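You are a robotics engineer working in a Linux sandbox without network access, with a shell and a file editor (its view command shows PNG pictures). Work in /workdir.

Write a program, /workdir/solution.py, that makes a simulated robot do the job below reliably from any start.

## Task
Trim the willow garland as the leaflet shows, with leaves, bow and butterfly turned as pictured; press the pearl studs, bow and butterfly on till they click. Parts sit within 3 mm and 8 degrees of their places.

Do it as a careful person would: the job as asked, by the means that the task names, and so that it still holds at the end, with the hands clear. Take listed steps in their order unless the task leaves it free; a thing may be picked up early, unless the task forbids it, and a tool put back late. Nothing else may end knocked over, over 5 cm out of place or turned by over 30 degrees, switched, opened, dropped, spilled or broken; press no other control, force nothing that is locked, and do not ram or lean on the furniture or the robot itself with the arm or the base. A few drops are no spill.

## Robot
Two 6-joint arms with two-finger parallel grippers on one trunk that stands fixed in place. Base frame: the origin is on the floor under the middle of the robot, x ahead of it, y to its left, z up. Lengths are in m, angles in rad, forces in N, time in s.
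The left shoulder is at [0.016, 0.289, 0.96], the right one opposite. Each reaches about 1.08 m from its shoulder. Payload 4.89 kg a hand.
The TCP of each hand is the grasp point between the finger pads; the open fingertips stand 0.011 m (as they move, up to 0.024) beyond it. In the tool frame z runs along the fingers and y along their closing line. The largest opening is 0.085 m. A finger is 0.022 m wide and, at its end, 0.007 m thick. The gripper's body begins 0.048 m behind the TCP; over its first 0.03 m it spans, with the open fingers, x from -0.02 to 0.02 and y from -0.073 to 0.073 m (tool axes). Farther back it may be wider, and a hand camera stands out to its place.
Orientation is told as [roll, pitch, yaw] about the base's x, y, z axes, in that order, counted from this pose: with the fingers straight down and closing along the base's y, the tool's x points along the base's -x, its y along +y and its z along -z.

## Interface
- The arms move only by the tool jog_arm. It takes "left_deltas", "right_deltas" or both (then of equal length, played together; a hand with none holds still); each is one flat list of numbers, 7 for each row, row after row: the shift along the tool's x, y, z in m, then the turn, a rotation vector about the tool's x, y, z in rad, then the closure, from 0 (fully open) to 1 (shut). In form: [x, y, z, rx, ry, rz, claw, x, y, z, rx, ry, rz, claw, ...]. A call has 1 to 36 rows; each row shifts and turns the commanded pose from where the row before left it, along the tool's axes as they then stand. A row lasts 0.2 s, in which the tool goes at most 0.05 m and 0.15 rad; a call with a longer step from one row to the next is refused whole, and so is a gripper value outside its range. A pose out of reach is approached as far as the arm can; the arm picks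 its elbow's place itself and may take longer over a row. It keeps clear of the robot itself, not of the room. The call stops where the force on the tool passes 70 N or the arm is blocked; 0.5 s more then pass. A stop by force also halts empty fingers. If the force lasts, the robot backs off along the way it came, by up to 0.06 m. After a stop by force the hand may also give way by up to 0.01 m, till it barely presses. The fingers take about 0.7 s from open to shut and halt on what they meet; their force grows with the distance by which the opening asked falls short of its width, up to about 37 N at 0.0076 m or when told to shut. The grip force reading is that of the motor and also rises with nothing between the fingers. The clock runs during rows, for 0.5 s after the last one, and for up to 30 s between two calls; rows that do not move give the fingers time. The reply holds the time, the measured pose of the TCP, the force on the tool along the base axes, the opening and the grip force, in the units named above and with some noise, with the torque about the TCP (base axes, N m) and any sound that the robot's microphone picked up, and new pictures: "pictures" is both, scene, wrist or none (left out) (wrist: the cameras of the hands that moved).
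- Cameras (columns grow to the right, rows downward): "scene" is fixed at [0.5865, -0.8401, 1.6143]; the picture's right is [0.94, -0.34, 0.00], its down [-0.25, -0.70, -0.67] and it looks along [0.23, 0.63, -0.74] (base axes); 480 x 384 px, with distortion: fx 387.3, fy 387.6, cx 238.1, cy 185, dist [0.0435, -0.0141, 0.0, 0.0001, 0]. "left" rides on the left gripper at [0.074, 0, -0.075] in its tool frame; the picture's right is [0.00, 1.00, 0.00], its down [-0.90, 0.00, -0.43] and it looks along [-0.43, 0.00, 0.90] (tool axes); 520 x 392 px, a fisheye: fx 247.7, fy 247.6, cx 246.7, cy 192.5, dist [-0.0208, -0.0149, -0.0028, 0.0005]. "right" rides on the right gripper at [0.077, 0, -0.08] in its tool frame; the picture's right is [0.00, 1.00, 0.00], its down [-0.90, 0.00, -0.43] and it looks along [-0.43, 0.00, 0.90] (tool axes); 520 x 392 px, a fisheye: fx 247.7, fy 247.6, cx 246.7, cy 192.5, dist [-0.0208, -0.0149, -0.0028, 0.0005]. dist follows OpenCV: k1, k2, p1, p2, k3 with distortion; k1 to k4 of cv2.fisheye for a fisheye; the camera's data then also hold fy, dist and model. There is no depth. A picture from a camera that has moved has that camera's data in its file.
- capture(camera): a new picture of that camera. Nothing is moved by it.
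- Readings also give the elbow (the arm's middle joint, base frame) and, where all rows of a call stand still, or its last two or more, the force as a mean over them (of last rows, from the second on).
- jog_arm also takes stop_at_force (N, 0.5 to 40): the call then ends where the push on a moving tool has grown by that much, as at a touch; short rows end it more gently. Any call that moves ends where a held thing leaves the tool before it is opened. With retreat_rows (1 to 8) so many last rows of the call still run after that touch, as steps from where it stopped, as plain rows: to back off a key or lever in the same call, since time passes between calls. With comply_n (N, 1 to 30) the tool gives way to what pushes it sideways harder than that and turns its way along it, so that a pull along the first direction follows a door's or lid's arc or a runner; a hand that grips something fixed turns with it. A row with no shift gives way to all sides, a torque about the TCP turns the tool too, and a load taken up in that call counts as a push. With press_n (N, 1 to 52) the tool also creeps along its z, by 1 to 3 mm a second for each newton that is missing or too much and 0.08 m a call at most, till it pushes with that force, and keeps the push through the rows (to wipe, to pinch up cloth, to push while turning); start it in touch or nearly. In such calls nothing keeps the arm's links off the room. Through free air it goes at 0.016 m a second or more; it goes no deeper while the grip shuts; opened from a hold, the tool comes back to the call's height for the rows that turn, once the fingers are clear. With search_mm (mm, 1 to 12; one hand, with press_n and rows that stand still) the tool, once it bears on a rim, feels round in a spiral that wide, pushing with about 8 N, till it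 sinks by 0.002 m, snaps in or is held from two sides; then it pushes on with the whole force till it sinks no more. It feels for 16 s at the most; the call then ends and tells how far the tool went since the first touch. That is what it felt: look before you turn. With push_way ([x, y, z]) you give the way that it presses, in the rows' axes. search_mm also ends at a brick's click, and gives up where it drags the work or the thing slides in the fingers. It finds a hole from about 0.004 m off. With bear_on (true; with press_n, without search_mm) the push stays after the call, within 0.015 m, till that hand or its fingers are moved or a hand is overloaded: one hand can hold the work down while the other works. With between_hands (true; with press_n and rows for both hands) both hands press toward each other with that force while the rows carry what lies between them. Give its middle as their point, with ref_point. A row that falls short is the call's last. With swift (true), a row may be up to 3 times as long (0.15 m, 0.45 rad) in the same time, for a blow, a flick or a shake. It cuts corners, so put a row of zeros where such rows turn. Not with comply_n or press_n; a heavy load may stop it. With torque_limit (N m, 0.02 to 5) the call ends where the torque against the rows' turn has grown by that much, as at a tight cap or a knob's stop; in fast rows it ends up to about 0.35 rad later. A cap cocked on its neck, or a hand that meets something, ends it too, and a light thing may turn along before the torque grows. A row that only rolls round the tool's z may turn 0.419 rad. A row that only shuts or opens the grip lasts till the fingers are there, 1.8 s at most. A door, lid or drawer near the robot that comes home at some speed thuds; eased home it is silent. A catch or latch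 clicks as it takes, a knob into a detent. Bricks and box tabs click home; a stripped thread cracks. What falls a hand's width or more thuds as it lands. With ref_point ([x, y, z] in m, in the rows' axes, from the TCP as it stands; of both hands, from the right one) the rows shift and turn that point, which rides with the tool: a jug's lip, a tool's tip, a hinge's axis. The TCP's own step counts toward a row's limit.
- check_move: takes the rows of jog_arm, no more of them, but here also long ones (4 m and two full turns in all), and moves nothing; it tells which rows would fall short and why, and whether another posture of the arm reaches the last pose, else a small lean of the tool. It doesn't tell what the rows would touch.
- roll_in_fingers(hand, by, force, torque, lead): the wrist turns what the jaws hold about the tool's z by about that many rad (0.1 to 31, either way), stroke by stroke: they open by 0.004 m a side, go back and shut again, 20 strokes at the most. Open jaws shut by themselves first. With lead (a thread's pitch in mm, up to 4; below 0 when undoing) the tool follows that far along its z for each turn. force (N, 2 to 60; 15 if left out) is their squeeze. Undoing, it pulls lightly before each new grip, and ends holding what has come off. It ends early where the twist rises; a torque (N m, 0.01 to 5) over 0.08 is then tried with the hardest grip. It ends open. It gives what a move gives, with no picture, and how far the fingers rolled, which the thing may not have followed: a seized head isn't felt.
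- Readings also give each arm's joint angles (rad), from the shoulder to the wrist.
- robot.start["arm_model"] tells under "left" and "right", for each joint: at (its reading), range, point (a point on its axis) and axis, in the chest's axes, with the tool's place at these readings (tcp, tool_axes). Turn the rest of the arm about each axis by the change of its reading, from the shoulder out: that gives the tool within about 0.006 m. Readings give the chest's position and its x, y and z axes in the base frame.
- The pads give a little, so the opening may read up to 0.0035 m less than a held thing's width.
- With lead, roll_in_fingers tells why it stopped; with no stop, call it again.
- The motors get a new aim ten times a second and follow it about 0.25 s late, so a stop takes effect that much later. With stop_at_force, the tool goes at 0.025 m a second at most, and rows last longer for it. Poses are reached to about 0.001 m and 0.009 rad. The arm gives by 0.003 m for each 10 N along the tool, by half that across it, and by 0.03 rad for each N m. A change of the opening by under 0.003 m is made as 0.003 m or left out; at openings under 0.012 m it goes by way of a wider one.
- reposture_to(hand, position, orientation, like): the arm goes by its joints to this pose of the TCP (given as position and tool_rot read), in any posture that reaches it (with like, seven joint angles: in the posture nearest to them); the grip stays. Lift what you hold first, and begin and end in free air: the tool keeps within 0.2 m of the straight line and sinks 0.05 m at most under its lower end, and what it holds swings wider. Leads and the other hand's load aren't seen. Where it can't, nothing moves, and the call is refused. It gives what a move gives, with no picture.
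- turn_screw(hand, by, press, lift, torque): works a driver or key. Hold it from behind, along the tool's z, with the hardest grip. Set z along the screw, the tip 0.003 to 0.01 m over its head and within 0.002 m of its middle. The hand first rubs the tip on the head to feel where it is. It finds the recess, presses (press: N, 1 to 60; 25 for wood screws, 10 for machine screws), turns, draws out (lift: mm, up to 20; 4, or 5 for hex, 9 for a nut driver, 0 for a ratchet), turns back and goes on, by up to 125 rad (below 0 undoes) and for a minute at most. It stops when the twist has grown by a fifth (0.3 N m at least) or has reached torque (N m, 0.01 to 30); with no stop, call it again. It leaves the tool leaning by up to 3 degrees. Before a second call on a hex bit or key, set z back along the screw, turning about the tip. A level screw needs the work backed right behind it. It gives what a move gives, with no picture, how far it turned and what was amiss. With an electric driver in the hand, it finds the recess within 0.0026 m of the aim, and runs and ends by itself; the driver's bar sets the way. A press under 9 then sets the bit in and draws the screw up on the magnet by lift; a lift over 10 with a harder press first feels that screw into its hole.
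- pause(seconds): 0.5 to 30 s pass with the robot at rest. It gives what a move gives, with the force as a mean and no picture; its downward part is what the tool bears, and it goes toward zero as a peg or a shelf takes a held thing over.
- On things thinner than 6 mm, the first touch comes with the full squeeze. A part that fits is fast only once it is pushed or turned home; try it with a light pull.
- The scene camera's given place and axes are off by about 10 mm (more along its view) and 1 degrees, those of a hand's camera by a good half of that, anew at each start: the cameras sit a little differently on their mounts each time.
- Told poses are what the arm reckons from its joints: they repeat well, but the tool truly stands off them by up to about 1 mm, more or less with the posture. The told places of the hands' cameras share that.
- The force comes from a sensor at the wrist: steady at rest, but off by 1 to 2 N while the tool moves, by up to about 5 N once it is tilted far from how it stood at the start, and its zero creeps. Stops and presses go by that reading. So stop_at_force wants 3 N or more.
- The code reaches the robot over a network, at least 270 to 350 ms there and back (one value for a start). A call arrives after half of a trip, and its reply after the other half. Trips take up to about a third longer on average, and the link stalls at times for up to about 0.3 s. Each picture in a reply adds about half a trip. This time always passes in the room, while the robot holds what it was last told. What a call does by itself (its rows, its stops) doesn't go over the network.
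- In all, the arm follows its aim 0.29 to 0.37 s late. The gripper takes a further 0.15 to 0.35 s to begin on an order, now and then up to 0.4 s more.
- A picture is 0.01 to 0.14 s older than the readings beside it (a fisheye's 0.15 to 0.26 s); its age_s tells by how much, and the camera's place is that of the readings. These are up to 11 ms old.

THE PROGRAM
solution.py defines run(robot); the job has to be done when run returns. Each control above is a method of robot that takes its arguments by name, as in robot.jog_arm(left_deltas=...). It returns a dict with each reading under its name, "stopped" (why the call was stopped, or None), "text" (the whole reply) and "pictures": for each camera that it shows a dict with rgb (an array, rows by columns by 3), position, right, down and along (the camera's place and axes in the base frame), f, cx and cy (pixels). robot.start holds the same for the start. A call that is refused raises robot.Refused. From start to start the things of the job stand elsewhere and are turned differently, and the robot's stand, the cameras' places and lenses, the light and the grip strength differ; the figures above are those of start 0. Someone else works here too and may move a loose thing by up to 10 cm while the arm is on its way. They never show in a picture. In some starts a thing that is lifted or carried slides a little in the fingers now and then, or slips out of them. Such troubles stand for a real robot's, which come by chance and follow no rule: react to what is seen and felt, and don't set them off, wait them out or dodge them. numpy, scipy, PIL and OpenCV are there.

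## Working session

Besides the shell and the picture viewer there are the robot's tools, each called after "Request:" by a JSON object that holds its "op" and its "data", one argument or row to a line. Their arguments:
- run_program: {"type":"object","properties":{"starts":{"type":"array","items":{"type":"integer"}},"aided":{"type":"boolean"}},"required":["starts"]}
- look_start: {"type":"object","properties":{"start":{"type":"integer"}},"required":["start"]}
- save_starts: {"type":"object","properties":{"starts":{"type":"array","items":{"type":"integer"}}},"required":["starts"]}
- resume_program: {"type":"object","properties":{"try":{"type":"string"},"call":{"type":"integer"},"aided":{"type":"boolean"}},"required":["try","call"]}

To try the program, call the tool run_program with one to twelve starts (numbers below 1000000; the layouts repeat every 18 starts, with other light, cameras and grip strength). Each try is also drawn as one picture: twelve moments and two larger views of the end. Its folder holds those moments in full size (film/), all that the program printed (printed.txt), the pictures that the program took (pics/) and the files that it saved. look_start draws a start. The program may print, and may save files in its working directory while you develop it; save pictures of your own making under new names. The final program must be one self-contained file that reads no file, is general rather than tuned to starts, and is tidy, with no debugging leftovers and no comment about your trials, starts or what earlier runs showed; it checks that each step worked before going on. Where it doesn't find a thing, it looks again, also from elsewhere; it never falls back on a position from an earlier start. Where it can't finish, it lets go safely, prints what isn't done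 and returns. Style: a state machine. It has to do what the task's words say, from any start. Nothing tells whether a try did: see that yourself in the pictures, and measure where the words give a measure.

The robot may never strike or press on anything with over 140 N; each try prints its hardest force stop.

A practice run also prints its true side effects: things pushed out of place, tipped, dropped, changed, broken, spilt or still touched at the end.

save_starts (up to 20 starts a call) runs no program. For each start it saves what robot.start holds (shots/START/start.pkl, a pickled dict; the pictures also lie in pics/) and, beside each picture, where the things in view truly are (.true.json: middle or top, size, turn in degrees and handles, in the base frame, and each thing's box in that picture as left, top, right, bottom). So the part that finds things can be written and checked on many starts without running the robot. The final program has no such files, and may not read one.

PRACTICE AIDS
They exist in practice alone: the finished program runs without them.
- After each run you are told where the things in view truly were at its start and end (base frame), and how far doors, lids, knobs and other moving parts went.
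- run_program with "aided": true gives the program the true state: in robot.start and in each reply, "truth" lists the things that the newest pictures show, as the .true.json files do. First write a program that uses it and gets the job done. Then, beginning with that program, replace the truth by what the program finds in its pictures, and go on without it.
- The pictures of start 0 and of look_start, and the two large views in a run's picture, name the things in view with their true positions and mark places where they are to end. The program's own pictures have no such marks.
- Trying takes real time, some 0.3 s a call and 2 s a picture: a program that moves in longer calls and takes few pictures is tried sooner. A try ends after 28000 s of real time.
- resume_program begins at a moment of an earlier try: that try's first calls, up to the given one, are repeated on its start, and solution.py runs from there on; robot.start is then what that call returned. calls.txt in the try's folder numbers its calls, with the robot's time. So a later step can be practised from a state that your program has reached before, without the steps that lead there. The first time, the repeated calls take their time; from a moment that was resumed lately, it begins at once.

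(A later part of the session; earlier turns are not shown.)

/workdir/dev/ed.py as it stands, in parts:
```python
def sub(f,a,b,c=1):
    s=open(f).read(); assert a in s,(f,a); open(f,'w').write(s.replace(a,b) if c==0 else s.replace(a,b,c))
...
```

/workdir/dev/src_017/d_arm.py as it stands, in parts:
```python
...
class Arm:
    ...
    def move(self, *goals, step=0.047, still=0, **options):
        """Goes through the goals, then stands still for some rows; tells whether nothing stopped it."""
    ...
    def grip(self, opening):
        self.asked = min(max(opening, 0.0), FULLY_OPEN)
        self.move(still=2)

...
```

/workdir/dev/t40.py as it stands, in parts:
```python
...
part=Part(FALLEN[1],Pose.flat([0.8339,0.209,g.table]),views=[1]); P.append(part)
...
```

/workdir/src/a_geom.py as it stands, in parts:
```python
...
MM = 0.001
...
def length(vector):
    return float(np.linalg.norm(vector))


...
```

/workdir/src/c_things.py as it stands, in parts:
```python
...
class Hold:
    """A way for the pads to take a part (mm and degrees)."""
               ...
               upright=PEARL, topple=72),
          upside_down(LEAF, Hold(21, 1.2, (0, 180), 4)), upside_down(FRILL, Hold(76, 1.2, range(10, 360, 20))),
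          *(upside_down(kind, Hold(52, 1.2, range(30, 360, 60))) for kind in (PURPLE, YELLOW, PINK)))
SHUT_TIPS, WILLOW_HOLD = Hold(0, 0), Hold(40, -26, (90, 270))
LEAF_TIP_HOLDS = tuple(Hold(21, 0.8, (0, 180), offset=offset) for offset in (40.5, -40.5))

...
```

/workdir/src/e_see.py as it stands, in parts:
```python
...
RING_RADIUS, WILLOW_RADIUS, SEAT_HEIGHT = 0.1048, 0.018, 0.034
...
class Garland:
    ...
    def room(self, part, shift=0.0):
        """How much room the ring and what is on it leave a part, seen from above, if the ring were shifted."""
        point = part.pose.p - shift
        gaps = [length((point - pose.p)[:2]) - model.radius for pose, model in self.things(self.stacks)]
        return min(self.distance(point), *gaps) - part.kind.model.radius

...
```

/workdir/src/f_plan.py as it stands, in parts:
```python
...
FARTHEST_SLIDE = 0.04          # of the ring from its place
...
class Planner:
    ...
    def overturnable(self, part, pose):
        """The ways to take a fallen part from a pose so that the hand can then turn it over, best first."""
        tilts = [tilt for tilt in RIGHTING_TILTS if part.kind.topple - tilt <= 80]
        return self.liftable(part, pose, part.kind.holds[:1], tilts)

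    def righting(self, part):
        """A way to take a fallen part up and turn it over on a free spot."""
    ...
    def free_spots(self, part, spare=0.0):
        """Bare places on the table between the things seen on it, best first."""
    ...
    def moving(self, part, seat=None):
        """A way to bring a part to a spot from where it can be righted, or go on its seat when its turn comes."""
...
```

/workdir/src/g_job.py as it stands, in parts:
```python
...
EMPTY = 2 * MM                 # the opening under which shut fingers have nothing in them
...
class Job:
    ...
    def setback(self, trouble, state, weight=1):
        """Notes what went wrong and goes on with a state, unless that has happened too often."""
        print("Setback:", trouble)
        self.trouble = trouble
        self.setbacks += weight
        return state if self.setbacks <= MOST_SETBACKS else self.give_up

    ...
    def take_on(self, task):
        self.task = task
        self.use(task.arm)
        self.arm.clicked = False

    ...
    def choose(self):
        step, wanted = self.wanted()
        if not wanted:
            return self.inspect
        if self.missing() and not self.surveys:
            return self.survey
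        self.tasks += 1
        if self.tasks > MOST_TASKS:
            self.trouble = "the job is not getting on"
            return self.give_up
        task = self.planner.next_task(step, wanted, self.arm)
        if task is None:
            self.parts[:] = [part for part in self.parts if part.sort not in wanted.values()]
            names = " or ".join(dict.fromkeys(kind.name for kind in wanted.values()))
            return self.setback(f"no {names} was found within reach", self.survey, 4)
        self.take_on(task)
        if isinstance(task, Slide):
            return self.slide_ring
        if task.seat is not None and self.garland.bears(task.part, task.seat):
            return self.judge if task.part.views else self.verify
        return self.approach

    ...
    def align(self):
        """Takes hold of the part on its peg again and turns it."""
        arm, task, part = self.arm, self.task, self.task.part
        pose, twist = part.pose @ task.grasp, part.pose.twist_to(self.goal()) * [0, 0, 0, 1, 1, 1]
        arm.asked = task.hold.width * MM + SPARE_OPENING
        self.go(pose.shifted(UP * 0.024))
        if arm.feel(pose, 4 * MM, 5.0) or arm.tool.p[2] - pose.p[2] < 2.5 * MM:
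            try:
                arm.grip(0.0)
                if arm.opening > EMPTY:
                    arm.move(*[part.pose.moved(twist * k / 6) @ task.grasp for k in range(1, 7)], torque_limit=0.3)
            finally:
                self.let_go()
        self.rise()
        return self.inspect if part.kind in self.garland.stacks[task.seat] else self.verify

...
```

```bash
cd /workdir; cat src/f_plan.py
```

```text
# ---------------------------------------------------------------- planning

TRAVEL_HEIGHT = 0.118          # of the TCP over the table
TALLEST = 0.085                # more than anything of the kit stands over the table
SPARE_OPENING = 12 * MM
AWKWARD = 1.5                  # the cost of a task at which its part is first moved to a better spot
FITTING_TILTS = (0, 8, -8, 14, -14, 20, -20)
MOVING_TILTS = (0, 8, -8, 14, -14, 20, -20, 28, -28, -36, -44)
RIGHTING_TILTS = (14, 20, 28)
FARTHEST_SLIDE = 0.04          # of the ring from its place


@functools.lru_cache(5000)
def grasp(hold, yaw, tilt):
    """The tool's pose in the frame of a part that it holds; yaw and tilt are in degrees."""
    yaw, tilt = math.radians(yaw), math.radians(tilt)
    R, way = attitude(yaw, tilt), math.copysign(MM, tilt)
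    overlap = min(11 * math.cos(tilt), hold.contact + 2 / max(math.tan(abs(tilt)), 1e-3))
    lowest_corner = MM * np.array([hold.offset, 0, hold.height]) - way * overlap * heading(yaw)
    return Pose(lowest_corner - way * 11 * R[:, 0] - finger_reach(hold.width * MM) * R[:, 2], R)


def clearance(things, clouds):
    """For each cloud of points, how far it can come straight down past some things (pose, model)."""
    least, low, high = np.full(len(clouds), np.inf), clouds.min(axis=(0, 1)), clouds.max(axis=(0, 1))
    for pose, model in things:
        if length((np.clip(pose.p, low, high) - pose.p)[:2]) < model.radius + 0.01:
            x, y, z = np.moveaxis(pose.local(clouds) / MM, -1, 0).astype(np.float32)
            for layer in model.layers:
                least = np.minimum(least, MM * np.maximum(layer.gap(x, y), z - layer.high).min(axis=1))
    return least


def toppled(kind, spot, spin, yaw):
    """The pose of a fallen part that a hand at some yaw to it has tipped over on to its edge at a spot."""
    R = turn(UP * math.radians(spin)) @ turn(math.radians(kind.topple) * heading(math.radians(yaw + 90)))
    return Pose(spot - UP * min((layer.corners @ R[2]).min() for layer in kind.model.layers), R)


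@dataclass
class Task:
    """One arm takes one part to a seat, or else to a place on the table."""
    cost: float
    arm: Arm
    part: Part
    hold: Hold
    yaw: int                   # of the hand against the part
    tilt: int
    spin: int = 0              # of the part against its seat
    seat: int = None
    place: Pose = None

    @property
    def grasp(self):
        return grasp(self.hold, self.yaw, self.tilt)


@dataclass
class Slide:
    """One arm takes hold of the willow and slides the ring off a part."""
    cost: float
    arm: Arm
    part: Part
    grasp: Pose                # in the ring's frame
    shift: np.ndarray


def cheapest(tasks):
    return min(filter(None, tasks), key=lambda task: task.cost, default=None)


class Planner:
    """Chooses how to take parts and where to put them down in between."""

    def __init__(self, arms, garland, parts):
        self.arms, self.garland, self.parts = arms, garland, parts
        self.table_points, self.table_views = [], []
        self.misses = []       # poses of the hand at which a grasp has failed

    def strains(self, arm, place, hold, tilt, things, yaws=None, willow=True):
        """How awkward the hand is at each yaw at which it can hold a part in that place."""
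        table, poses, costs = self.garland.table, {}, {}
        for yaw in yaws or hold.yaws:
            pose = place @ grasp(hold, yaw, tilt)
            cost = arm.strain(pose.at_height(table + TRAVEL_HEIGHT))
            if cost < math.inf:
                missed = sum(length(pose.twist_to(miss) / [1, 1, 1, 50, 50, 50]) < 0.01 for miss in self.misses)
                poses[yaw], costs[yaw] = pose, cost + 0.7 * missed
        if not costs:
            return {}
        hand = hand_points(hold.width * MM + SPARE_OPENING, hold.width * MM)
        clouds = np.array([pose.place(hand) for pose in poses.values()], np.float32)
        clouds = clouds[:, clouds[..., 2].min(axis=0) < table + TALLEST]
        if not clouds.size:
            return costs
        gaps = np.where(clouds[..., 2].min(axis=1) > table - MM, clearance(things, clouds), 0.0)
        if willow:
            over = clouds[..., 2] - self.garland.pose.p[2]
            gaps = np.minimum(gaps, np.maximum(self.garland.distance(clouds), over).min(axis=1))
        return {yaw: costs[yaw] + 100 * max(0.0, 10 * MM - gap) for yaw, gap in zip(costs, gaps) if gap > MM}

    def around(self, part, stacks):
        others = [(other.pose, other.kind.model) for other in self.parts if other is not part]
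        return others + list(self.garland.things(stacks))

    def lies_open(self, pose, kind, stacks):
        """Whether nothing on the ring overhangs a part that lies there."""
        return clearance(self.garland.things(stacks), pose.place(kind.model.footprint)[None])[0] > 2 * MM

    def fitting(self, arm, part, seat, stacks, pose=None):
        """The best way for an arm to put a part, from its own or another pose, straight on a seat."""
        if part.views and not pose:
            return None
        pose, kind = pose or part.pose, part.kind
        if not self.lies_open(pose, kind, stacks):
            return None
        hold, place, best = kind.holds[0], self.garland.place_for(kind, seat), None
        for tilt in FITTING_TILTS:
            if abs(tilt) > hold.steepest or best and best.cost < 0.08 * abs(tilt):
                break
            picks = self.strains(arm, pose, hold, tilt, self.around(part, stacks))
            puts = picks and self.strains(arm, place, hold, tilt, self.garland.things(stacks, seat), willow=False)
            best = cheapest([best] + [Task(picks[a] + puts[b], arm, part, hold, a, tilt, b - a, seat)
                                      for a in picks for b in puts if (b - a) % (kind.period or 1) == 0])
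        return best

    def adjusting(self, part, seat):
        """The best way to take hold of a part that is on its peg already, and to turn it as it should be."""
        garland, kind, period = self.garland, part.kind, part.kind.period or 360
        place, cover = garland.place_for(kind, seat), garland.over(kind, seat)
        spin = period * round(math.degrees(part.pose.yaw - place.yaw) / period)
        things, tasks = [*garland.things(garland.stacks, seat), *cover], []
        for arm, hold, tilt in itertools.product(self.arms, LEAF_TIP_HOLDS if cover else kind.holds[:1],
                                                 (0,) if cover else FITTING_TILTS):
            picks, puts = (self.strains(arm, pose, hold, tilt, things, willow=False)
                           for pose in (part.pose, place @ Pose.flat([0, 0, 0], math.radians(spin))))
            tasks += [Task(picks[yaw] + puts[yaw], arm, part, hold, yaw, tilt, spin, seat)
                      for yaw in picks if yaw in puts]
        return cheapest(tasks)

    def liftable(self, part, pose, holds, tilts):
        """The ways to take a part up from a pose, best first."""
        things = self.around(part, self.garland.stacks)
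        return sorted((Task(cost + (not hold.firm), arm, part, hold, yaw, tilt)
                       for arm in self.arms for hold in holds for tilt in tilts if abs(tilt) <= hold.steepest
                       for yaw, cost in self.strains(arm, pose, hold, tilt, things).items()),
                      key=lambda task: task.cost)

    def overturnable(self, part, pose):
        """The ways to take a fallen part from a pose so that the hand can then turn it over, best first."""
        tilts = [tilt for tilt in RIGHTING_TILTS if part.kind.topple - tilt <= 80]
        return self.liftable(part, pose, part.kind.holds[:1], tilts)

    def righting(self, part):
        """A way to take a fallen part up and turn it over on a free spot."""
        things = self.around(part, self.garland.stacks)
        spots = list(itertools.islice(itertools.chain(self.free_spots(part, 0.02), self.free_spots(part)), 10))
        for pick, lift in itertools.product(self.overturnable(part, part.pose)[:4], (0.0, 0.012, 0.024)):
            tasks = []
            for spot, spin in itertools.product(spots, range(0, 360, 15)):
                place = toppled(part.kind, spot + UP * lift, spin, pick.yaw)
                for cost in self.strains(pick.arm, place, pick.hold, pick.tilt, things, [pick.yaw]).values():
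                    tasks.append(dataclasses.replace(pick, cost=cost, place=place))
            if tasks:
                return cheapest(tasks)
        return None

    def gets_trapped(self, part):
        """Whether the parts that go on the ring before it will keep the hand from a part."""
        if self.garland.distance(part.pose.p) > 0.1:
            return False
        stacks = stacks_after(step_of(part.kind))
        things, hold = self.around(part, stacks), part.kind.holds[0]
        costs = [cost for arm in self.arms for tilt in FITTING_TILTS if abs(tilt) <= hold.steepest
                 for cost in self.strains(arm, part.pose, hold, tilt, things).values()]
        return not self.lies_open(part.pose, part.kind, stacks) or min(costs, default=AWKWARD) >= AWKWARD

    def is_bare(self, spot, radius):
        """Whether two of the views of the table showed nothing but even ground round a spot."""
        points = spot + np.array([share * radius * heading(k * math.pi / 12)
                                  for share in (0.2, 0.4, 0.6, 0.8, 1.0) for k in range(24)])
        spreads = []
        for view in self.table_views:
            if view.shows(points).all():
                u, v = np.round(view.project(points)).astype(int).T
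                spreads.append(np.ptp(np.log(view.rgb[v, u] + 40), axis=0).max())
        return len(spreads) > 1 and sorted(spreads)[1] < 0.3

    def free_spots(self, part, spare=0.0):
        """Bare places on the table between the things seen on it, best first."""
        ring, radius = self.garland.pose, part.kind.model.radius + spare
        hull = cv2.convexHull(np.array([point[:2] for point in self.table_points], np.float32))
        others, spots = [other for other in self.parts if other is not part], []
        for x, y in itertools.product(np.arange(-10, 11) * 0.02, np.arange(-20, 21) * 0.02):
            spot = ring.place([x, y, -SEAT_HEIGHT])
            gaps = [length(spot - other.pose.p) - other.kind.model.radius for other in others]
            room = min([*gaps, self.garland.distance(spot) - 0.025]) - radius
            if room > 0.012 and cv2.pointPolygonTest(hull, spot[:2].tolist(), True) > 0.5 * radius:
                stretch = min(length((spot - arm.base)[:2]) for arm in self.arms)
                spots.append((length(spot - part.pose.p) + 2 * max(0.0, stretch - 0.84) - 5 * min(room, 0.05), spot))
        spots.sort(key=lambda entry: entry[0])
        return (spot for _, spot in spots if self.is_bare(spot, radius + 8 * MM))

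    def moving(self, part, seat=None):
        """A way to bring a part to a spot from where it can be righted, or go on its seat when its turn comes."""
        def onward(pose):
            if part.kind.upright:
                return cheapest(self.overturnable(part, pose))
            stacks = stacks_after(step_of(part.kind))
            return cheapest(self.fitting(arm, part, seat, stacks, pose) for arm in self.arms)

        things = self.around(part, self.garland.stacks)
        picks = self.liftable(part, part.pose, part.kind.holds, MOVING_TILTS)[:3]
        for spot, pick in itertools.product(itertools.islice(self.free_spots(part), 15), picks):
            puts = self.strains(pick.arm, Pose.flat(spot), pick.hold, pick.tilt, things, range(0, 360, 20))
            tasks = []
            for yaw in sorted(puts, key=puts.get)[:8 if part.kind.upright else 4]:
                place = Pose.flat(spot, math.radians(yaw - pick.yaw))
                then = onward(place)
                if then:
                    tasks.append(dataclasses.replace(pick, cost=0.3 * puts[yaw] + then.cost, place=place))
            if tasks:
                return cheapest(tasks)
        return None

    def freeing(self, part):
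        """A way to slide the ring a little, if that leaves more room for the fingers round a part."""
        garland = self.garland

        def worth(shift):
            return garland.room(part, shift) + sum(min(0.0, garland.room(other, shift)) for other in self.parts)

        shifts = [(garland.home - garland.pose.p) * [1, 1, 0] + share * FARTHEST_SLIDE * heading(k * math.pi / 12)
                  for share in (0.0, 0.5, 1.0) for k in range(24)]
        shift = max((shift for shift in shifts if length(shift) < 1.3 * FARTHEST_SLIDE), key=worth, default=0.0)
        if not garland.room(part) < min(0.025, garland.room(part, shift) - 0.01):
            return None
        loose, slides = self.around(None, stacks=()), []
        for arm, seat, tilt in itertools.product(self.arms, np.arange(16) / 2, (0, 14, -14)):
            place = seat_on(garland.pose, seat)
            picks = self.strains(arm, place, WILLOW_HOLD, tilt, self.around(None, garland.stacks), willow=False)
            puts = self.strains(arm, place.shifted(shift), WILLOW_HOLD, tilt, loose, willow=False)
            slides += [Slide(picks[yaw] + puts[yaw], arm, part,
                             garland.pose.inverse() @ place @ grasp(WILLOW_HOLD, yaw, tilt), shift)
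                       for yaw in picks if yaw in puts]
        return cheapest(slides)

    def pairs(self, wanted):
        """The seats of a step, each with the part that suits it, taken from right to left."""
        for kind in dict.fromkeys(wanted.values()):
            seats = [seat for seat in wanted if wanted[seat] is kind]
            parts = [part for part in self.parts if part.kind is kind]
            costs = [[length(part.pose.p - seat_on(self.garland.pose, seat).p) ** 2 for part in parts]
                     for seat in seats]
            for row, column in zip(*linear_sum_assignment(costs)):
                yield seats[row], parts[column]

    def next_task(self, step, wanted, busy):
        """What to do next for a step that still wants some seats filled; the busy arm is favoured."""
        for part, seat in itertools.product(self.parts, wanted):
            if part.kind is wanted[seat] and self.garland.bears(part, seat):
                return self.adjusting(part, seat)
        for part in self.parts:
            task = part.kind.upright and (self.righting(part) or self.moving(part))
            if task:
                return task
        waiting = [pair for later in STEPS[step + 1:] for pair in self.pairs(later)]
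        for seat, part in waiting:
            task = not part.shifted and self.gets_trapped(part) and self.moving(part, seat)
            if task:
                return task
        pairs = sorted(self.pairs(wanted), key=lambda pair: -busy.side * pair[1].pose.p[1])
        for seat, part in pairs:
            task = cheapest(self.fitting(arm, part, seat, self.garland.stacks) for arm in self.arms)
            if task is None or task.cost > AWKWARD and not part.shifted:
                task = self.moving(part, seat) or task
            if task:
                return task
        for seat, neighbour in waiting:
            in_the_way = any(length(neighbour.pose.p - part.pose.p) < 0.1 for _, part in pairs)
            task = in_the_way and not neighbour.shifted and self.moving(neighbour, seat)
            if task:
                return task
        return next(filter(None, (self.freeing(part) for part in self.parts if part.sort in wanted.values())), None)
```

```bash
cd /workdir; cat src/e_see.py; cat dev/scen4.py dev/hook.py dev/build.sh
```

```text
# ---------------------------------------------------------------- the ring

RING_RADIUS, WILLOW_RADIUS, SEAT_HEIGHT = 0.1048, 0.018, 0.034


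def seat_on(ring, seat):
    """A seat's frame: on top of its disc, with x pointing out from the ring's middle."""
    angle = seat * math.pi / 4
    return ring @ Pose.flat(RING_RADIUS * heading(angle), angle)


@functools.cache
def seat_model(seat, stack):
    """What shows best of a seat with these parts on it, in the seat's frame."""
    if not stack:
        return {0: ORANGE_SEAT, 4: TEAL_SEAT}.get(seat, PEG)
    layers, colours, base = [], {"ground": WILLOW}, 0.0
    for kind in stack:
        if kind is not PEARL:
            layers, colours = [], {"ground": WILLOW}
        for layer in kind.model.layers:
            names = [face and kind.name + face for face in (layer.top, layer.side)]
            layers.append(Layer(layer.outline, base + layer.low, base + layer.high, *names))
        colours.update({kind.name + face: kind.model.colours[face] for face in kind.model.faces[1:]})
        base += kind.model.height / MM
    if not stack[-1].snaps:
        layers += [dataclasses.replace(layer, low=max(layer.low, base)) for layer in PEG.layers[1:]]
        colours.update({face: PEG.colours[face] for face in ("shaft", "tip")})
    return Model(*layers, **colours)


def bodies_of(things):
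    """Convex bodies that enclose some things (pose, model)."""
    return [pose.place(layer.corners) for pose, model in things for layer in model.layers]


def blob_middles(evidence):
    mask = cv2.morphologyEx((evidence > 0.5).astype(np.uint8), cv2.MORPH_OPEN, np.ones((3, 3), np.uint8))
    _, _, stats, middles = cv2.connectedComponentsWithStats(mask)
    return middles[1:][stats[1:, cv2.CC_STAT_AREA] > 25]


class Garland:
    """The ring and the parts that are on it."""

    def __init__(self):
        self.pose = self.home = None
        self.stacks = [()] * 8

    @property
    def table(self):
        return self.pose.p[2] - SEAT_HEIGHT

    def distance(self, points):
        """How far points are from the willow, seen from above."""
        return np.abs(np.linalg.norm((points - self.pose.p)[..., :2], axis=-1) - RING_RADIUS) - WILLOW_RADIUS

    def things(self, stacks, but=None):
        """The poses and models of the seats and of some stacks of parts on them."""
        for seat, stack in enumerate(stacks):
            pose = seat_on(self.pose, seat)
            if seat != but:
                yield pose, seat_model(seat, ())
                for kind in stack:
                    yield pose, kind.model
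                    pose = pose.shifted(UP * kind.model.height)

    def place_for(self, kind, seat):
        """Where a part of a kind belongs on a seat: on top of those that go there before it."""
        below = stacks_after(step_of(kind) - 1)[seat]
        return seat_on(self.pose, seat).shifted(UP * sum(under.model.height for under in below))

    def over(self, kind, seat):
        """The poses and models of the parts that lie over the one of a kind on a seat."""
        return [(self.place_for(upper, seat), upper.model) for upper in self.stacks[seat]
                if step_of(upper) > step_of(kind)]

    def bears(self, part, seat):
        """Whether a part is on a seat's peg."""
        offset = part.pose.p - self.place_for(part.kind, seat).p
        return length(offset[:2]) < 4 * MM and offset[2] > -5 * MM and part.pose.lean < 0.35

    def room(self, part, shift=0.0):
        """How much room the ring and what is on it leave a part, seen from above, if the ring were shifted."""
        point = part.pose.p - shift
        gaps = [length((point - pose.p)[:2]) - model.radius for pose, model in self.things(self.stacks)]
        return min(self.distance(point), *gaps) - part.kind.model.radius

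    def hidden_in(self, view):
        """The view with the willow and all that is on it hidden, for looking at what lies lower."""
        section = WILLOW_RADIUS * np.array([[math.cos(k * math.pi / 4), 0, math.sin(k * math.pi / 4) - 1]
                                            for k in range(8)])
        bodies = [np.concatenate([seat_on(self.pose, end / 2).place(section) for end in (k, k + 1)])
                  for k in range(16)]
        return view.without(bodies + bodies_of(self.things(self.stacks)), 0)

    def in_sight(self, view, ring):
        """The seats that a view has clear before it."""
        seats = []
        for seat, stack in enumerate(self.stacks):
            pose = seat_on(ring, seat)
            core = pose.place([[x, y, z] for x in (-0.009, 0.009) for y in (-0.009, 0.009)
                               for z in (0.0, seat_model(seat, stack).height)])
            if view.shows(core, 4).all() and unit(view.camera.p - pose.p)[2] > 0.5:
                seats.append(seat)
        return seats

    def sightings(self, view, ring, reach, exact=True):
        """The pixels of the seats that show in a view near where they should, by seat."""
        found = {}
        for seat in self.in_sight(view, ring):
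            stack = self.stacks[seat]
            model, pose = seat_model(seat, stack), seat_on(ring, seat)
            likeness, pose = seek(view, model, pose, reach)
            if likeness < 0.33:
                continue
            if exact:
                twists = across_sight(view, pose.p) + ([AXES[5]] if stack else [])
                pose, _ = fit([view], model, pose, twists, blurs=(1.0, 0.0))
            found[seat] = view.project(pose.p)
        return found

    def discover(self, view):
        """The ring's pose from a view of its orange and teal seats, or None."""
        best, most = None, 4
        for orange, teal in itertools.product(*[blob_middles(view.tinted(tint) * ~view.hidden)
                                                for tint in (ORANGE, TEAL)]):
            ends = view.meet([orange, teal], view.camera.p[2] - 1.0) - view.camera.p
            drop = 2 * RING_RADIUS / max(length(ends[0] - ends[1]), 1e-6)
            ring = Pose.flat(view.camera.p + drop * ends.mean(axis=0), math.atan2(*(ends[0] - ends[1])[1::-1]))
            expected, slack = (self.pose.p[2], 0.035) if self.pose else (view.camera.p[2] - 0.3, 0.17)
            if abs(ring.p[2] - expected) > slack:
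                continue
            found = self.sightings(view, ring, 12, exact=False)
            ring, agreed = self.matched(view, ring, found, 2.5, axes=(0, 1, 2, 5))
            if len(agreed) > most:
                best, most = ring, len(agreed)
        return best

    @staticmethod
    def matched(view, ring, found, tolerance, favourite=None, axes=(0, 1, 5)):
        """The ring shifted and turned to fit the sightings, and the seats that agree with it."""
        if len(found) < 2:
            return ring, []
        seats = list(found)
        weights = np.array([[2.0 if seat == favourite else 1.0] for seat in seats])

        def moved(x):
            return ring.moved(x @ np.eye(6)[list(axes)])

        def misses(x):
            return view.project([seat_on(moved(x), seat).p for seat in seats]) - [found[seat] for seat in seats]

        x = np.zeros(len(axes))
        for scale in (3.0, 0.7):
            x = least_squares(lambda x: (weights * misses(x)).ravel(), x, loss="cauchy", f_scale=scale,
                              x_scale=MM).x
        return moved(x), [seat for seat, miss in zip(seats, misses(x)) if length(miss) < tolerance]

    def follow(self, view, favourite=None, without=None):
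        """Measures the ring anew near where it was; tells whether the view showed it."""
        for reach in (12, 32, 60):
            found = self.sightings(view, self.pose, reach)
            found.pop(without, None)
            ring, agreed = self.matched(view, self.pose, found, 1.6, favourite)
            fewest = 2 if length(ring.p - self.pose.p) < 4 * MM else 3
            if len(agreed) >= max(fewest, 0.6 * len(found)):
                self.pose = ring
                return True
        return False


def adjusted(views, sightings, mount, ring):
    """The camera's mount and the ring's pose that best explain the seats' pixels, and the misses left."""
    pixels = np.array([pixel for found in sightings for pixel in found.values()])

    def unpack(x):
        return Pose(x[:3], turn(x[3:6])), ring.moved(np.array([*x[6:9], 0, 0, x[9]]))

    def misses(x):
        new_mount, new_ring = unpack(x)
        seats = np.array([seat_on(new_ring, seat).p for seat in range(8)])
        return np.concatenate([view.lens.project((view.told @ new_mount).local(seats[list(found)]))
                               for view, found in zip(views, sightings)]) - pixels

    x = np.r_[mount.p, turn_vector(mount.R), np.zeros(4)]
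    for scale in (4.0, 0.5):
        x = least_squares(lambda x: np.r_[misses(x).ravel(), 10 * x[:6]], x, loss="cauchy", f_scale=scale,
                          x_scale=MM).x
    return *unpack(x), np.linalg.norm(misses(x), axis=1)


def calibrated(garland, views):
    """A hand camera's true mount and the ring's pose from views all round it; None if they disagree."""
    mount, ring, sightings = Pose.flat([0, 0, 0]), garland.pose, []
    for view in views:
        view.camera = view.told
        start = garland.discover(view)
        sightings.append(garland.sightings(view, start, 5, exact=False) if start else {})
    for reach in (20, 8, 4, None):
        if sum(map(len, sightings)) < 5:
            return None
        mount, ring, misses = adjusted(views, sightings, mount, ring)
        for view in views:
            view.camera = view.told @ mount
        if reach:
            sightings = [garland.sightings(view, ring, reach, exact=reach < 5) for view in views]
    enough = sum(len(found) >= 3 for found in sightings) >= 4
    return (mount, ring) if enough and np.percentile(misses, 80) < 1.0 else None


# ---------------------------------------------------------------- loose parts

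@dataclass(eq=False)
class Part:
    kind: Kind
    pose: Pose
    likeness: float = 1.0
    shifted: bool = False      # the robot has put it where it is
    views: list = None         # for a stray, which does not stand upright on the table: the views of it

    @property
    def sort(self):
        """Its kind when it stands upright."""
        return self.kind.upright or self.kind

    def matches(self, other, slack=6 * MM):
        return self.kind is other.kind and length(self.pose.p - other.pose.p) < slack


class Plan:
    """A view redrawn from straight above, as if everything lay at one height."""
    STEP = 1.5 * MM

    def __init__(self, view, height):
        reach = 1.3 * (view.camera.p[2] - height)
        axis = np.arange(-reach, reach, self.STEP)
        x, y = np.meshgrid(view.camera.p[0] + axis, view.camera.p[1] + axis)
        self.points = np.dstack([x, y, np.full(x.shape, height)])
        self.pixels = view.project(self.points).astype(np.float32)
        self.shown = view.shows(self.points, 3) & (np.hypot(*np.meshgrid(axis, axis)) < reach)

    def redraw(self, image):
        return cv2.remap(image, self.pixels, None, cv2.INTER_LINEAR, borderMode=cv2.BORDER_REPLICATE)

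    def spots(self, evidence, radius):
        """The places where a patch of about that radius stands out."""
        evidence, size = self.redraw(evidence), round(2.2 * radius / self.STEP) | 1
        evidence = cv2.blur(evidence, (3, 3))
        evidence = cv2.morphologyEx(evidence, cv2.MORPH_TOPHAT, np.ones((size, size), np.uint8)) * self.shown
        evidence = cv2.blur(cv2.blur(np.minimum(evidence, 1), (size // 2 | 1,) * 2), (size // 2 | 1,) * 2)
        peaks = (evidence == cv2.dilate(evidence, np.ones((size, size), np.uint8))) & (evidence > 0.14)
        return self.points[peaks & self.shown]


def measured(views, kind, pose, axes=(0, 1, 5)):
    """The part with its pose fitted along some axes; its likeness is that of the poorest view."""
    axes = [axis for axis in axes if kind.period or axis != 5]
    pose, patches = fit(views, kind.model, pose, AXES[axes], blurs=(1.2, 0.0))
    return Part(kind, pose, min(patch.likeness(pose) for patch in patches))


def yaws_of(kind):
    return np.radians(np.linspace(0, kind.period, max(kind.period // 10, 5) if kind.period else 1, endpoint=False))


def pixel_reach(view, point, slack):
    return math.ceil(slack * view.lens.focal[0] / length(point - view.camera.p))


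def recognised(view, kind, near, slack, least=None):
    """The upright part that a view shows within slack of a pose, with the yaw nearest to the pose's; or None."""
    likeness, pose = max((seek(view, kind.model, Pose.flat(near.p, near.yaw + yaw), pixel_reach(view, near.p, slack))
                          for yaw in yaws_of(kind)), key=lambda found: found[0])
    if likeness < 0.45:
        return None
    part = measured([view], kind, pose)
    if kind.period:
        part.pose = Pose.flat(part.pose.p, near.yaw + wrap(part.pose.yaw - near.yaw, math.radians(kind.period)))
    clear = view.shows(part.pose.place(kind.model.hull * [0.6, 0.6, 1])).mean() > 0.85
    return part if clear and part.likeness > (least or kind.like_enough) else None


def in_hand(view, kind, tool, expected):
    """A held part, which may have slid along the pads or turned between them."""
    closing = tool.R[:, 1]
    along = unit(np.cross(closing, UP))
    twists = [np.r_[SHIFT * way, 0, 0, 0] for way in (along, closing, UP)] + [np.r_[0, 0, 0, TURN * closing], AXES[5]]
    if kind is PEARL:
        patch = Patch(view, kind.model, expected, margin=20)
        poses = {slide: expected.shifted(along * slide * MM) for slide in np.arange(-28, 29) / 4}
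        return max((Part(kind, pose, 0.1 + patch.outline_share(pose) - 0.02 * abs(slide))
                    for slide, pose in poses.items()), key=lambda part: part.likeness)
    best = None
    for pitch in (0.0, 0.15, -0.15):
        start = expected.moved(np.r_[0, 0, 0, pitch * closing])
        pose, patches = fit([view], kind.model, seek(view, kind.model, start, 14)[1], twists,
                            slack=(50, 5, 20, 50, 50), blurs=(2.5, 1.2, 0.0))
        part = Part(kind, pose, patches[0].likeness(pose))
        if best is None or part.likeness > best.likeness:
            best = part
        if best.likeness > 0.9 or length(expected.twist_to(best.pose) * [1, 1, 0, 0.03, 0.03, 0]) < 1.2 * MM:
            break
    slid = np.abs(expected.twist_to(best.pose)[:5] / [2.2 * MM, 2.2 * MM, 2.2 * MM, 0.03, 0.03]).max() > 1
    return best if slid else measured([view], kind, Pose.flat(expected.p, best.pose.yaw))


def covered(views, kind, seat, garland):
    """A part that lies under others on its seat, with its yaw measured by what sticks out."""
    place = garland.place_for(kind, seat)
    others = bodies_of([*garland.things(garland.stacks, seat), *garland.over(kind, seat)])
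    views = [view.without(others, 1) for view in views]
    patches = [Patch(view, kind.model, place) for view in views]
    start = max((Pose.flat(place.p, place.yaw + wrap(yaw, math.radians(kind.period))) for yaw in yaws_of(kind)),
< truncated lines 317-340 >
...ikeness for twin in sightings if part.matches(twin))
        if len(twins) > 1 and not any(part.matches(other, 12 * MM) for other in parts):
            parts.append(Part(part.kind, part.pose, twins[-2]))
    return sorted(parts, key=lambda part: -part.likeness)


# ---------------------------------------------------------------- strays

def hints(views, kind, garland, known):
    """Where the views agree that something other than the known things (pose, model) has a kind's tint."""
    model, heights = kind.model, garland.table + np.arange(6, 76, 4) * MM
    others, rays = bodies_of((pose, thing) for pose, thing in known if thing is model), []
    for view in views:
        evidence = view.tinted(model.tint) * ~view.without(others, 1).hidden
        for spot in Plan(view, heights[0]).spots(evidence, model.radius):
            rays.append((view, np.array([view.meet(view.project(spot), height) for height in heights])))
    crossings = []
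    for (one, first), (other, second) in itertools.combinations(rays, 2):
        gaps = np.linalg.norm(first - second, axis=1)
        point = (first + second)[gaps.argmin()] / 2
        propped = point[2] < garland.table + 0.025 or garland.distance(point) < 0.035
        if one is not other and propped and gaps.min() < 2 * MM + 0.15 * model.radius:
            crossings.append(point)
    points = []
    for point in sorted(crossings, key=lambda point: -promise(views, kind, point)):
        if all(length((point - other)[:2]) > model.radius for other in points):
            points.append(point)
    return points


def promise(views, kind, point):
    """How well the tint round a point fills a disc of the part's size, and no more, over the best views."""
    rim = kind.model.radius * np.array([heading(k * math.pi / 12) for k in range(24)])
    fills = [0.0, 0.0]
    for view in views:
        points = point + np.multiply.outer([0.15, 0.35, 0.55, 0.75, 1.5], rim)
        if view.shows(points[:4]).all():
            u, v = np.moveaxis(view.project(points).astype(np.float32), -1, 0)
            tint = cv2.remap(view.tinted(kind.model.tint), u, v, cv2.INTER_LINEAR).clip(0, 1)
            fills.append(tint[:4].mean() - 0.5 * tint[4].mean())
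    return sum(sorted(fills)[-3:])


def crossing(views, points, weights):
    """The point nearest to the lines from the views' cameras through some points."""
    normal, target = 1e-3 * np.eye(3), 1e-3 * np.mean(points, axis=0)
    for view, point, weight in zip(views, points, weights):
        sight = unit(point - view.camera.p)
        across = weight * (np.eye(3) - np.outer(sight, sight))
        normal, target = normal + across, target + across @ point
    return np.linalg.solve(normal, target)


def lies(views, kind, middle, leans, slack):
    """Poses that a part may have near a point, each with its likeness over the views; best first."""
    rated = []
    for lean, yaw in itertools.product(leans, yaws_of(kind)):
        R = turn(lean) @ turn(UP * yaw)
        pose = Pose(middle - R[:, 2] * kind.model.height / 2, R)
        found = [seek(view, kind.model, pose, pixel_reach(view, middle, slack)) for view in views]
        scores = np.clip([likeness for likeness, _ in found], 0, 1)
        rated.append((scores.mean(), Pose(crossing(views, [pose.p for _, pose in found], scores ** 4), R)))
    return sorted(rated, key=lambda entry: -entry[0])


def best_fit(views, kind, starts, axes):
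    """The part that fits the views best, from some start poses; its likeness is the mean over the views."""
    twists, parts = AXES[[axis for axis in axes if kind.period or axis != 5]], []
    for start in starts:
        pose, patches = fit(views, kind.model, start, twists, blurs=(2.0, 1.0, 0.0))
        parts.append(Part(kind, pose, np.mean([patch.likeness(pose) for patch in patches])))
    return max(parts, key=lambda part: part.likeness)


def lying_at(views, kind, point, table):
    """A part of a kind near a point, flat on the table or else propped up anyhow; or None."""
    roughly = kind.looks[-1]
    level = lies(views, roughly, point, [np.zeros(3)], 0.6 * kind.model.radius + 3 * MM)
    if level[0][0] < 0.35:
        return None
    part = best_fit(views, kind, [pose.at_height(table) for _, pose in level[:2]], (0, 1, 5))
    if part.likeness < 0.93 and (kind.shows_in_shade or point[2] > table + WILLOW_RADIUS):
        leans = [lean * heading(k * math.pi / 3) for lean in (0.3, 0.65) for k in range(6)]
        leaning = lies(views, roughly, level[0][1].p + UP * kind.model.height / 2, leans, 4 * MM)
        propped = best_fit(views, kind, [pose for _, pose in level[:1] + leaning[:2]], range(6))
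        raised = propped.pose.lean > 0.06 or propped.pose.p[2] > table + 2 * MM
        if raised and propped.likeness > part.likeness + 0.04:
            part, propped.views = propped, views
    if kind.upright:
        part.views = views
    return part


def stray_at(views, kind, point, garland):
    """The part of a kind, upright or fallen, that best explains what the views show at a point; or None."""
    if point[2] < garland.table + WILLOW_RADIUS and garland.distance(point) > 0:
        views = map(garland.hidden_in, views)
    views = [view for view in views if view.shows(point, 12)]
    views = sorted(views, key=lambda view: length(view.camera.p - point))[:4]
    ways = (kind, *(fallen for fallen in FALLEN if fallen.upright is kind)) if len(views) > 1 else ()

    def merit(part):
        inner = [Patch(view, part.kind.model, part.pose).inner_likeness(part.pose) for view in views]
        return part.likeness + (0.5 * np.mean(inner) if kind.shows_in_shade else 0.0)

    best = max(filter(None, (lying_at(views, way, point, garland.table) for way in ways)), key=merit, default=None)
    return best if best and best.likeness > kind.like_enough - 0.05 else None


def sought(views, kind, garland, parts, count):
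    """Up to count parts of a kind, however they lie, that are neither on the ring nor among the known parts."""
    known = [*garland.things(garland.stacks), *((part.pose, part.kind.model) for part in parts)]
    places, found = [pose.p for pose, model in known if model is kind.model], []
    for point in hints(views, kind, garland, known)[:count + 4]:
        part = stray_at(views, kind, point, garland)
        if part and all(length(part.pose.p - place) > 9 * MM for place in places):
            found.append(part)
            places.append(part.pose.p)
        if sum(part.likeness > kind.like_enough + 0.12 for part in found) >= count:
            break
    return found


import random
PLAN = None
def SCENARIO(j, state):
    """The whole job, with some parts let fall on the way; a part that cannot be recovered is written off."""
    global PLAN, RNG, NOW, COUNT
    name = state.__name__
    if PLAN is None:
        RNG = random.Random(int(abs(j.arms[0].tool.p[0] * 1e5)) + int(j.arms[0].view.rgb.sum()) % 1000)
        PLAN = {RNG.randrange(0, 4), RNG.randrange(4, 6), RNG.randrange(6, 12), RNG.randrange(12, 18)}; NOW = None; COUNT = 0
    done = sum(map(len, j.garland.stacks))
    if name == "choose" and NOW and not j.missing() and not any(p.views or p.sort is NOW and j.garland.room(p) < 0.02 for p in j.parts):
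        say("@@ OK", NOW.name); NOW = None
    if name == "survey" and NOW and j.setbacks >= 9: j.trouble = "(cut short) " + j.trouble; name = "give_up"
    if name == "give_up" and NOW:
        say("@@ FAILED", NOW.name, j.trouble)
        if j.held: j.let_go()
        j.parts[:] = [p for p in j.parts if not p.views]
        for k, n in j.missing().items():
            for _ in range(n):
                NEEDED[k] -= 1; st = STEPS[step_of(k)]
                seat = next(s for s in st if st[s] is k and k not in j.garland.stacks[s])
                for later in STEPS[step_of(k):]:
                    q = later.pop(seat, None)
                    if q and later is not st:
                        NEEDED[q] -= 1; spare = [p for p in j.parts if p.kind is q]
        j.setbacks = 0; NOW = None
        return j.choose
    if name == "carry" and done in PLAN and not NOW:
        PLAN.discard(done); arm = j.arm; NOW = j.task.part.kind
        L = j.lookout(); g = j.garland
        for _ in range(50):
            r = RING_RADIUS + RNG.choice((-1, 1, 1)) * (0.012 + RNG.uniform(0, 0.7) * NOW.model.radius + RNG.uniform(0, 0.012))
            P = Pose(np.r_[(g.pose.p + r * heading(RNG.uniform(0, 6.283)))[:2], L.p[2]], L.R)
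            if arm.reaches(P): break
        try: j.go(P)
        except Halted: return j.lost
        rows = [[0.0] * 6]; k = 1
        say("@@ TEST", NOW.name, k, len(rows))
        rows = (rows + [[0.0] * 6] * 3)[:k + 3]
        claw = [1.0] * k + [1 - (arm.opening + 0.012) / FULLY_OPEN] * 3
        arm.note(arm.robot.jog_arm(**{arm.name + "_deltas": [float(x) for r, c in zip(rows, claw) for x in (*r, c)]})); arm.aim = arm.tool
        arm.grip(arm.opening + 0.012); arm.grip(0.0)
        return j.lost
    if name == "inspect" and not COUNT:
        COUNT = 1; g = j.garland
        for view in j.look_round(INSPECTION_VIEWS): g.follow(view)
        for seat in RNG.sample((1, 3, 5, 7), 2):
            if len(g.stacks[seat]) < 3: continue
            leaf = covered([view], LEAF, seat, g); t = j.planner.adjusting(leaf, seat)
            if not t: say("@@ NOTASK", seat); continue
            t.spin += RNG.choice((-1, 1)) * RNG.randrange(9, 32); say("@@ TURN", seat, t.spin, t.arm.name, t.hold.offset, t.yaw)
            j.take_on(t); j.align()
    return j.step(state)


import pickle, time, traceback
LOG = open("trace.txt", "w", buffering=1)
def say(*a): print(*a, file=LOG)
def mm(v): return "(" + ",".join("%.1f" % (1000 * x) for x in v) + ")"
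def dumpP(p): return None if p is None else (p.p, p.R)
SHOTS, CALLS = [], [0]
_play, _look = Arm.play, Arm.look
def play(self, rows, **o):
    CALLS[0] += 1
    try: r = _play(self, rows, **o)
    except Halted as e:
        say("     #%d HALT" % CALLS[0], str(e)[:200], "z%.1f w%.1f" % (1000 * (self.tool.p[2] - 0.74), 1000 * self.opening), mm(self.tool.p[:2]), *re.findall(r"heard:.*", self.reply["text"])); raise
    t = self.reply["text"]
    heard = re.findall(r"heard:.*", t)
    if self.reply["stopped"] or heard or "press_n" in o or "stop_at_force" in o or "torque_limit" in o:
        j = JOB; h = "h%.1f %s" % (1000 * j.height(), mm((self.tool @ j.held).p[:2] - j.goal().p[:2])) if j.held else "z%.1f" % (1000 * (self.tool.p[2] - j.garland.table))
        say("     #%d" % CALLS[0], {k: v for k, v in o.items() if k != "push_way"}, h, "w%.1f" % (1000 * self.opening), "F", np.round(self.reply[self.name + "_ft_force"]).tolist(), re.sub(r"stopped in row \d+ \(\w+ hand\): |; the commanded.*", "", self.reply["stopped"] or "").replace("the force on the tool changed by as much as was asked", "touch").replace("it sank and bears again, or is held from two sides", "sank")[:130], *heard)
    return r
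def look(self, *g):
    v = _look(self, *g); j = JOB; t = j.task
    SHOTS.append(dict(state=STATE, hand=self.name, pic=self.reply["pictures"].get(self.name), tool=dumpP(self.tool), mount=dumpP(self.mount), gains=self.gains, opening=self.opening, t=self.reply["time"],
                      ring=dumpP(j.garland.pose), stacks=[[KINDS.index(k) for k in s] for s in j.garland.stacks], held=dumpP(j.held),
                      task=t and dict(kind=(KINDS+FALLEN).index(t.part.kind), pose=dumpP(t.part.pose), **{k: getattr(t, k, None) for k in ("seat", "yaw", "tilt", "spin")})))
    return v
Arm.play, Arm.look = play, look
_measured, _follow = measured, Garland.follow
def measured(views, kind, pose, *a):
    p = _measured(views, kind, pose, *a)
    if STATE in ("approach", "descend", "verify"):
        say("     s%d fit %.2f" % (len(SHOTS) - 1, p.likeness), mm((p.pose.p - pose.p)[:2]), "%.1fdeg" % math.degrees(wrap(p.pose.yaw - pose.yaw)))
    return p
def follow(self, view, *a, **k):
    old = self.pose; r = _follow(self, view, *a, **k)
    say("     s%d ring" % (len(SHOTS) - 1), r, len(self.in_sight(view, self.pose)), mm((self.pose.p - old.p)[:2]), "%.1fdeg" % math.degrees(wrap(self.pose.yaw - old.yaw)))
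    return r
Garland.follow = follow
_in_hand = in_hand
def in_hand(view, kind, tool, P):
    Q = _in_hand(view, kind, tool, P); y = tool.R[:, 1]; x = np.cross(y, UP); t = P.twist_to(Q.pose)
    say("     s%d hand %.2f x%.1f z%.1f p%.1f y%.1f" % (len(SHOTS) - 1, Q.likeness, t[:3] @ x * 1e3, t[2] * 1e3, math.degrees(t[3:] @ y), math.degrees(t[5])))
    return Q
_sought = sought
def sought(views, kind, g, *a):
    t0 = time.process_time(); F = _sought(views, kind, g, *a)
    say("     s%d-%d sought" % (len(SHOTS) - len(views), len(SHOTS) - 1), *['[%s %.2f %s z%.0f lean%.0f yaw%.0f]' % (p.kind.name, p.likeness, mm(p.pose.p[:2]), 1000 * (p.pose.p[2] - g.table), math.degrees(p.pose.lean), math.degrees(p.pose.yaw)) for p in F], "%.0fs" % (time.process_time() - t0))
    return F
_covered = covered
def covered(views, kind, seat, g):
    L = _covered(views, kind, seat, g); say("     leaf%d %.2f %.1fdeg" % (seat, L.likeness, math.degrees(wrap(L.pose.yaw - seat_on(g.pose, seat).yaw))))
    return L
_setback = Job.setback
def setback(self, trouble, *a):
    say("  !! " + trouble[:100]); return _setback(self, trouble, *a)
Job.setback = setback
def run(robot):
    global JOB, STATE
    JOB = j = Job(robot); state = j.find_ring
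    try:
        while state:
            STATE = state.__name__; t = j.task
            if STATE == "approach":
                say("== %.0fs" % max(a.reply.get("time", 0) for a in j.arms), t.arm.name, t.part.kind.name, mm(t.part.pose.p[:2]), "seat", t.seat, "yaw", t.yaw, "tilt", t.tilt, "spin", t.spin, "to %s yaw%.0f lean%.0f" % (mm(t.place.p[:2]), math.degrees(t.place.yaw), math.degrees(t.place.lean)) if t.place else "", "cost %.1f" % t.cost)
            elif STATE == "align": say("== ALIGN", t.arm.name, t.part.kind.name, "seat", t.seat, "offset", t.hold.offset, "yaw", t.yaw, "tilt", t.tilt, "cost %.1f" % t.cost)
            elif STATE == "slide_ring": say("== SLIDE", t.arm.name, t.part.kind.name, mm(t.part.pose.p[:2]), "hold", mm(t.grasp.p), "shift", mm(t.shift[:2]), "cost %.1f" % t.cost, "room %.0f" % (1000 * j.garland.room(t.part)))
            else: say("  " + STATE)
            state = SCENARIO(j, state) if "SCENARIO" in globals() else j.step(state)
            if STATE == "calibrate": say("   ", mm(j.garland.pose.p), mm(j.arm.mount.p), [(p.kind.name[:4], round(p.likeness, 2)) for p in j.parts if p.likeness < 0.8], {k.name: n for k, n in j.missing().items()})
    except Exception:
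        say(traceback.format_exc()); print(traceback.format_exc()[-400:])
    say("end %.0fs" % j.arm.reply["time"]); pickle.dump(SHOTS, open("shots.pkl", "wb"))
cd /workdir; if [ "$1" = final ]; then cat src/*.py > solution.py; else cat src/*.py dev/hook.py > solution.py; fi; python -m pyflakes solution.py 2>/dev/null | head; python -c "import solution"; rm -rf __pycache__
```

```bash
cd /workdir; cat dev/ed.py; cat > /tmp/e1.py <<'EOF'
exec(open("dev/ed.py").read())
sub("c_things.py", "Hold(21, 0.8, (0, 180), offset=offset)", "Hold(23.5, 0.8, (0, 180), firm=False, offset=offset)")
sub("c_things.py", "Hold(76, 1.2, range(10, 360, 20))", "Hold(74.5, 1.2, range(10, 360, 20))")
sub("g_job.py", '''        """Takes hold of the part on its peg again and turns it."""''',
 '''        """Turns the part on its peg; a leaf's tip would slip out of a squeeze, so that is only steered."""''')
sub("g_job.py", '''                arm.grip(0.0)
                if arm.opening > EMPTY:
                    arm.move(*[part''', '''                arm.grip(0.0 if task.hold.firm else task.hold.width * MM)
                if arm.opening > EMPTY:
                    arm.move(*[part''')
sub("g_job.py", '''        if task is None:
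            return self.finish
        self.take_on(task)
        return self.setback(f"the leaf pair on seat {task.seat} has been turned", self.align)''',
'''        if task is None or length(self.garland.pose.p - self.garland.home) > FARTHEST_SLIDE:
            return self.finish
        self.take_on(task)
        return self.setback(f"the leaf pair on seat {task.seat} has been turned", self.align, 2)''')
sub("f_plan.py", '''        if not garland.room(part) < min(0.025, garland.room(part, shift) - 0.01):''',
'''        on_ring = part.pose.p[2] > garland.table + 1.5 * WILLOW_RADIUS
        if on_ring or not garland.room(part) < min(0.025, garland.room(part, shift) - 0.01):''')
sub("f_plan.py", '''            task = part.kind.upright and (self.righting(part) or self.moving(part))
            if task:
                return task
''', '''            task = part.kind.upright and (self.righting(part)
                                          or not self.overturnable(part, part.pose) and self.moving(part))
            if task:
                return task
''')
sub("f_plan.py", "self.free_spots(part)), 10))", "self.free_spots(part)), 20))")
EOF
python /tmp/e1.py; git diff --stat 2>/dev/null | tail -1; grep -n "overturnable\|on_ring" src/f_plan.py; cat dev/t40.py
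```

```text
def sub(f,a,b,c=1):
    s=open(f).read(); assert a in s,(f,a); open(f,'w').write(s.replace(a,b) if c==0 else s.replace(a,b,c))
def cut(f,a,b,new):
    s=open(f).read(); i=s.index(a); j=s.index(b,i+1) if b else len(s); open(f,'w').write(s[:i]+new+s[j:])
151:    def overturnable(self, part, pose):
160:        for pick, lift in itertools.product(self.overturnable(part, part.pose)[:4], (0.0, 0.012, 0.024)):
210:                return cheapest(self.overturnable(part, pose))
exec(open('/workdir/dev/lib.py').read())
d='018_start68'; S=shots(d); g=sgarland(S[40])
V=[sview(s) for s in S if s['state']=='calibrate']; V=V[6:12]+V[18:24]
f='dev/parts_t40.pkl'
if not os.path.exists(f):
    P=standing(V[:6],KINDS,g)+standing(V[6:],KINDS,g); pickle.dump([(KINDS.index(p.kind),p.pose.p,p.pose.R,p.likeness) for p in P],open(f,'wb'))
P=[]
for k,p,R,l in pickle.load(open(f,'rb')):
    q=Part(KINDS[k],Pose(p,R),l)
    if not any(q.matches(o,0.012) for o in P): P.append(q)
class R: start=pickle.load(open(f'/workdir/shots/{68%18}/start.pkl','rb'))
arms=[Arm(R,h) for h in ('right','left')]; pl=Planner(arms,g,P); pl.table_views=V+[sview(s) for s in S[31:41] if s['state']=='search_near']
pl.table_points=[p.pose.p for p in P]+[seat_on(g.pose,s).p for s in range(8)]
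gone=[Pose(*s['task']['pose']).p for s in S[:34] if s['state']=='approach']
P[:]=[p for p in P if all(length(p.pose.p-q)>0.01 for q in gone)]
part=Part(FALLEN[1],Pose.flat([0.8339,0.209,g.table]),views=[1]); P.append(part)
print([(p.kind.name[:4],np.round(p.pose.p[:2],2).tolist()) for p in P])
print([(t.arm.name,t.yaw,t.tilt,round(t.cost,2)) for t in pl.overturnable(part,part.pose)])
for spare in (0.02,0.0,-0.01): print(spare,[np.round(s[:2],2).tolist() for s in itertools.islice(pl.free_spots(part,spare),12)])
t0=time.time(); t=pl.righting(part); print(t and (t.arm.name,t.cost,t.place.p),time.time()-t0)Traceback (most recent call last):
  File "/tmp/e1.py", line 2, in <module>
    sub("c_things.py", "Hold(21, 0.8, (0, 180), offset=offset)", "Hold(23.5, 0.8, (0, 180), firm=False, offset=offset)")
    ~~~^^^^^^^^^^^^^^^^^^^^^^^^^^^^^^^^^^^^^^^^^^^^^^^^^^^^^^^^^^^^^^^^^^^^^^^^^^^^^^^^^^^^^^^^^^^^^^^^^^^^^^^^^^^^^^^^^
  File "<string>", line 2, in sub
FileNotFoundError: [Errno 2] No such file or directory: 'c_things.py'
```

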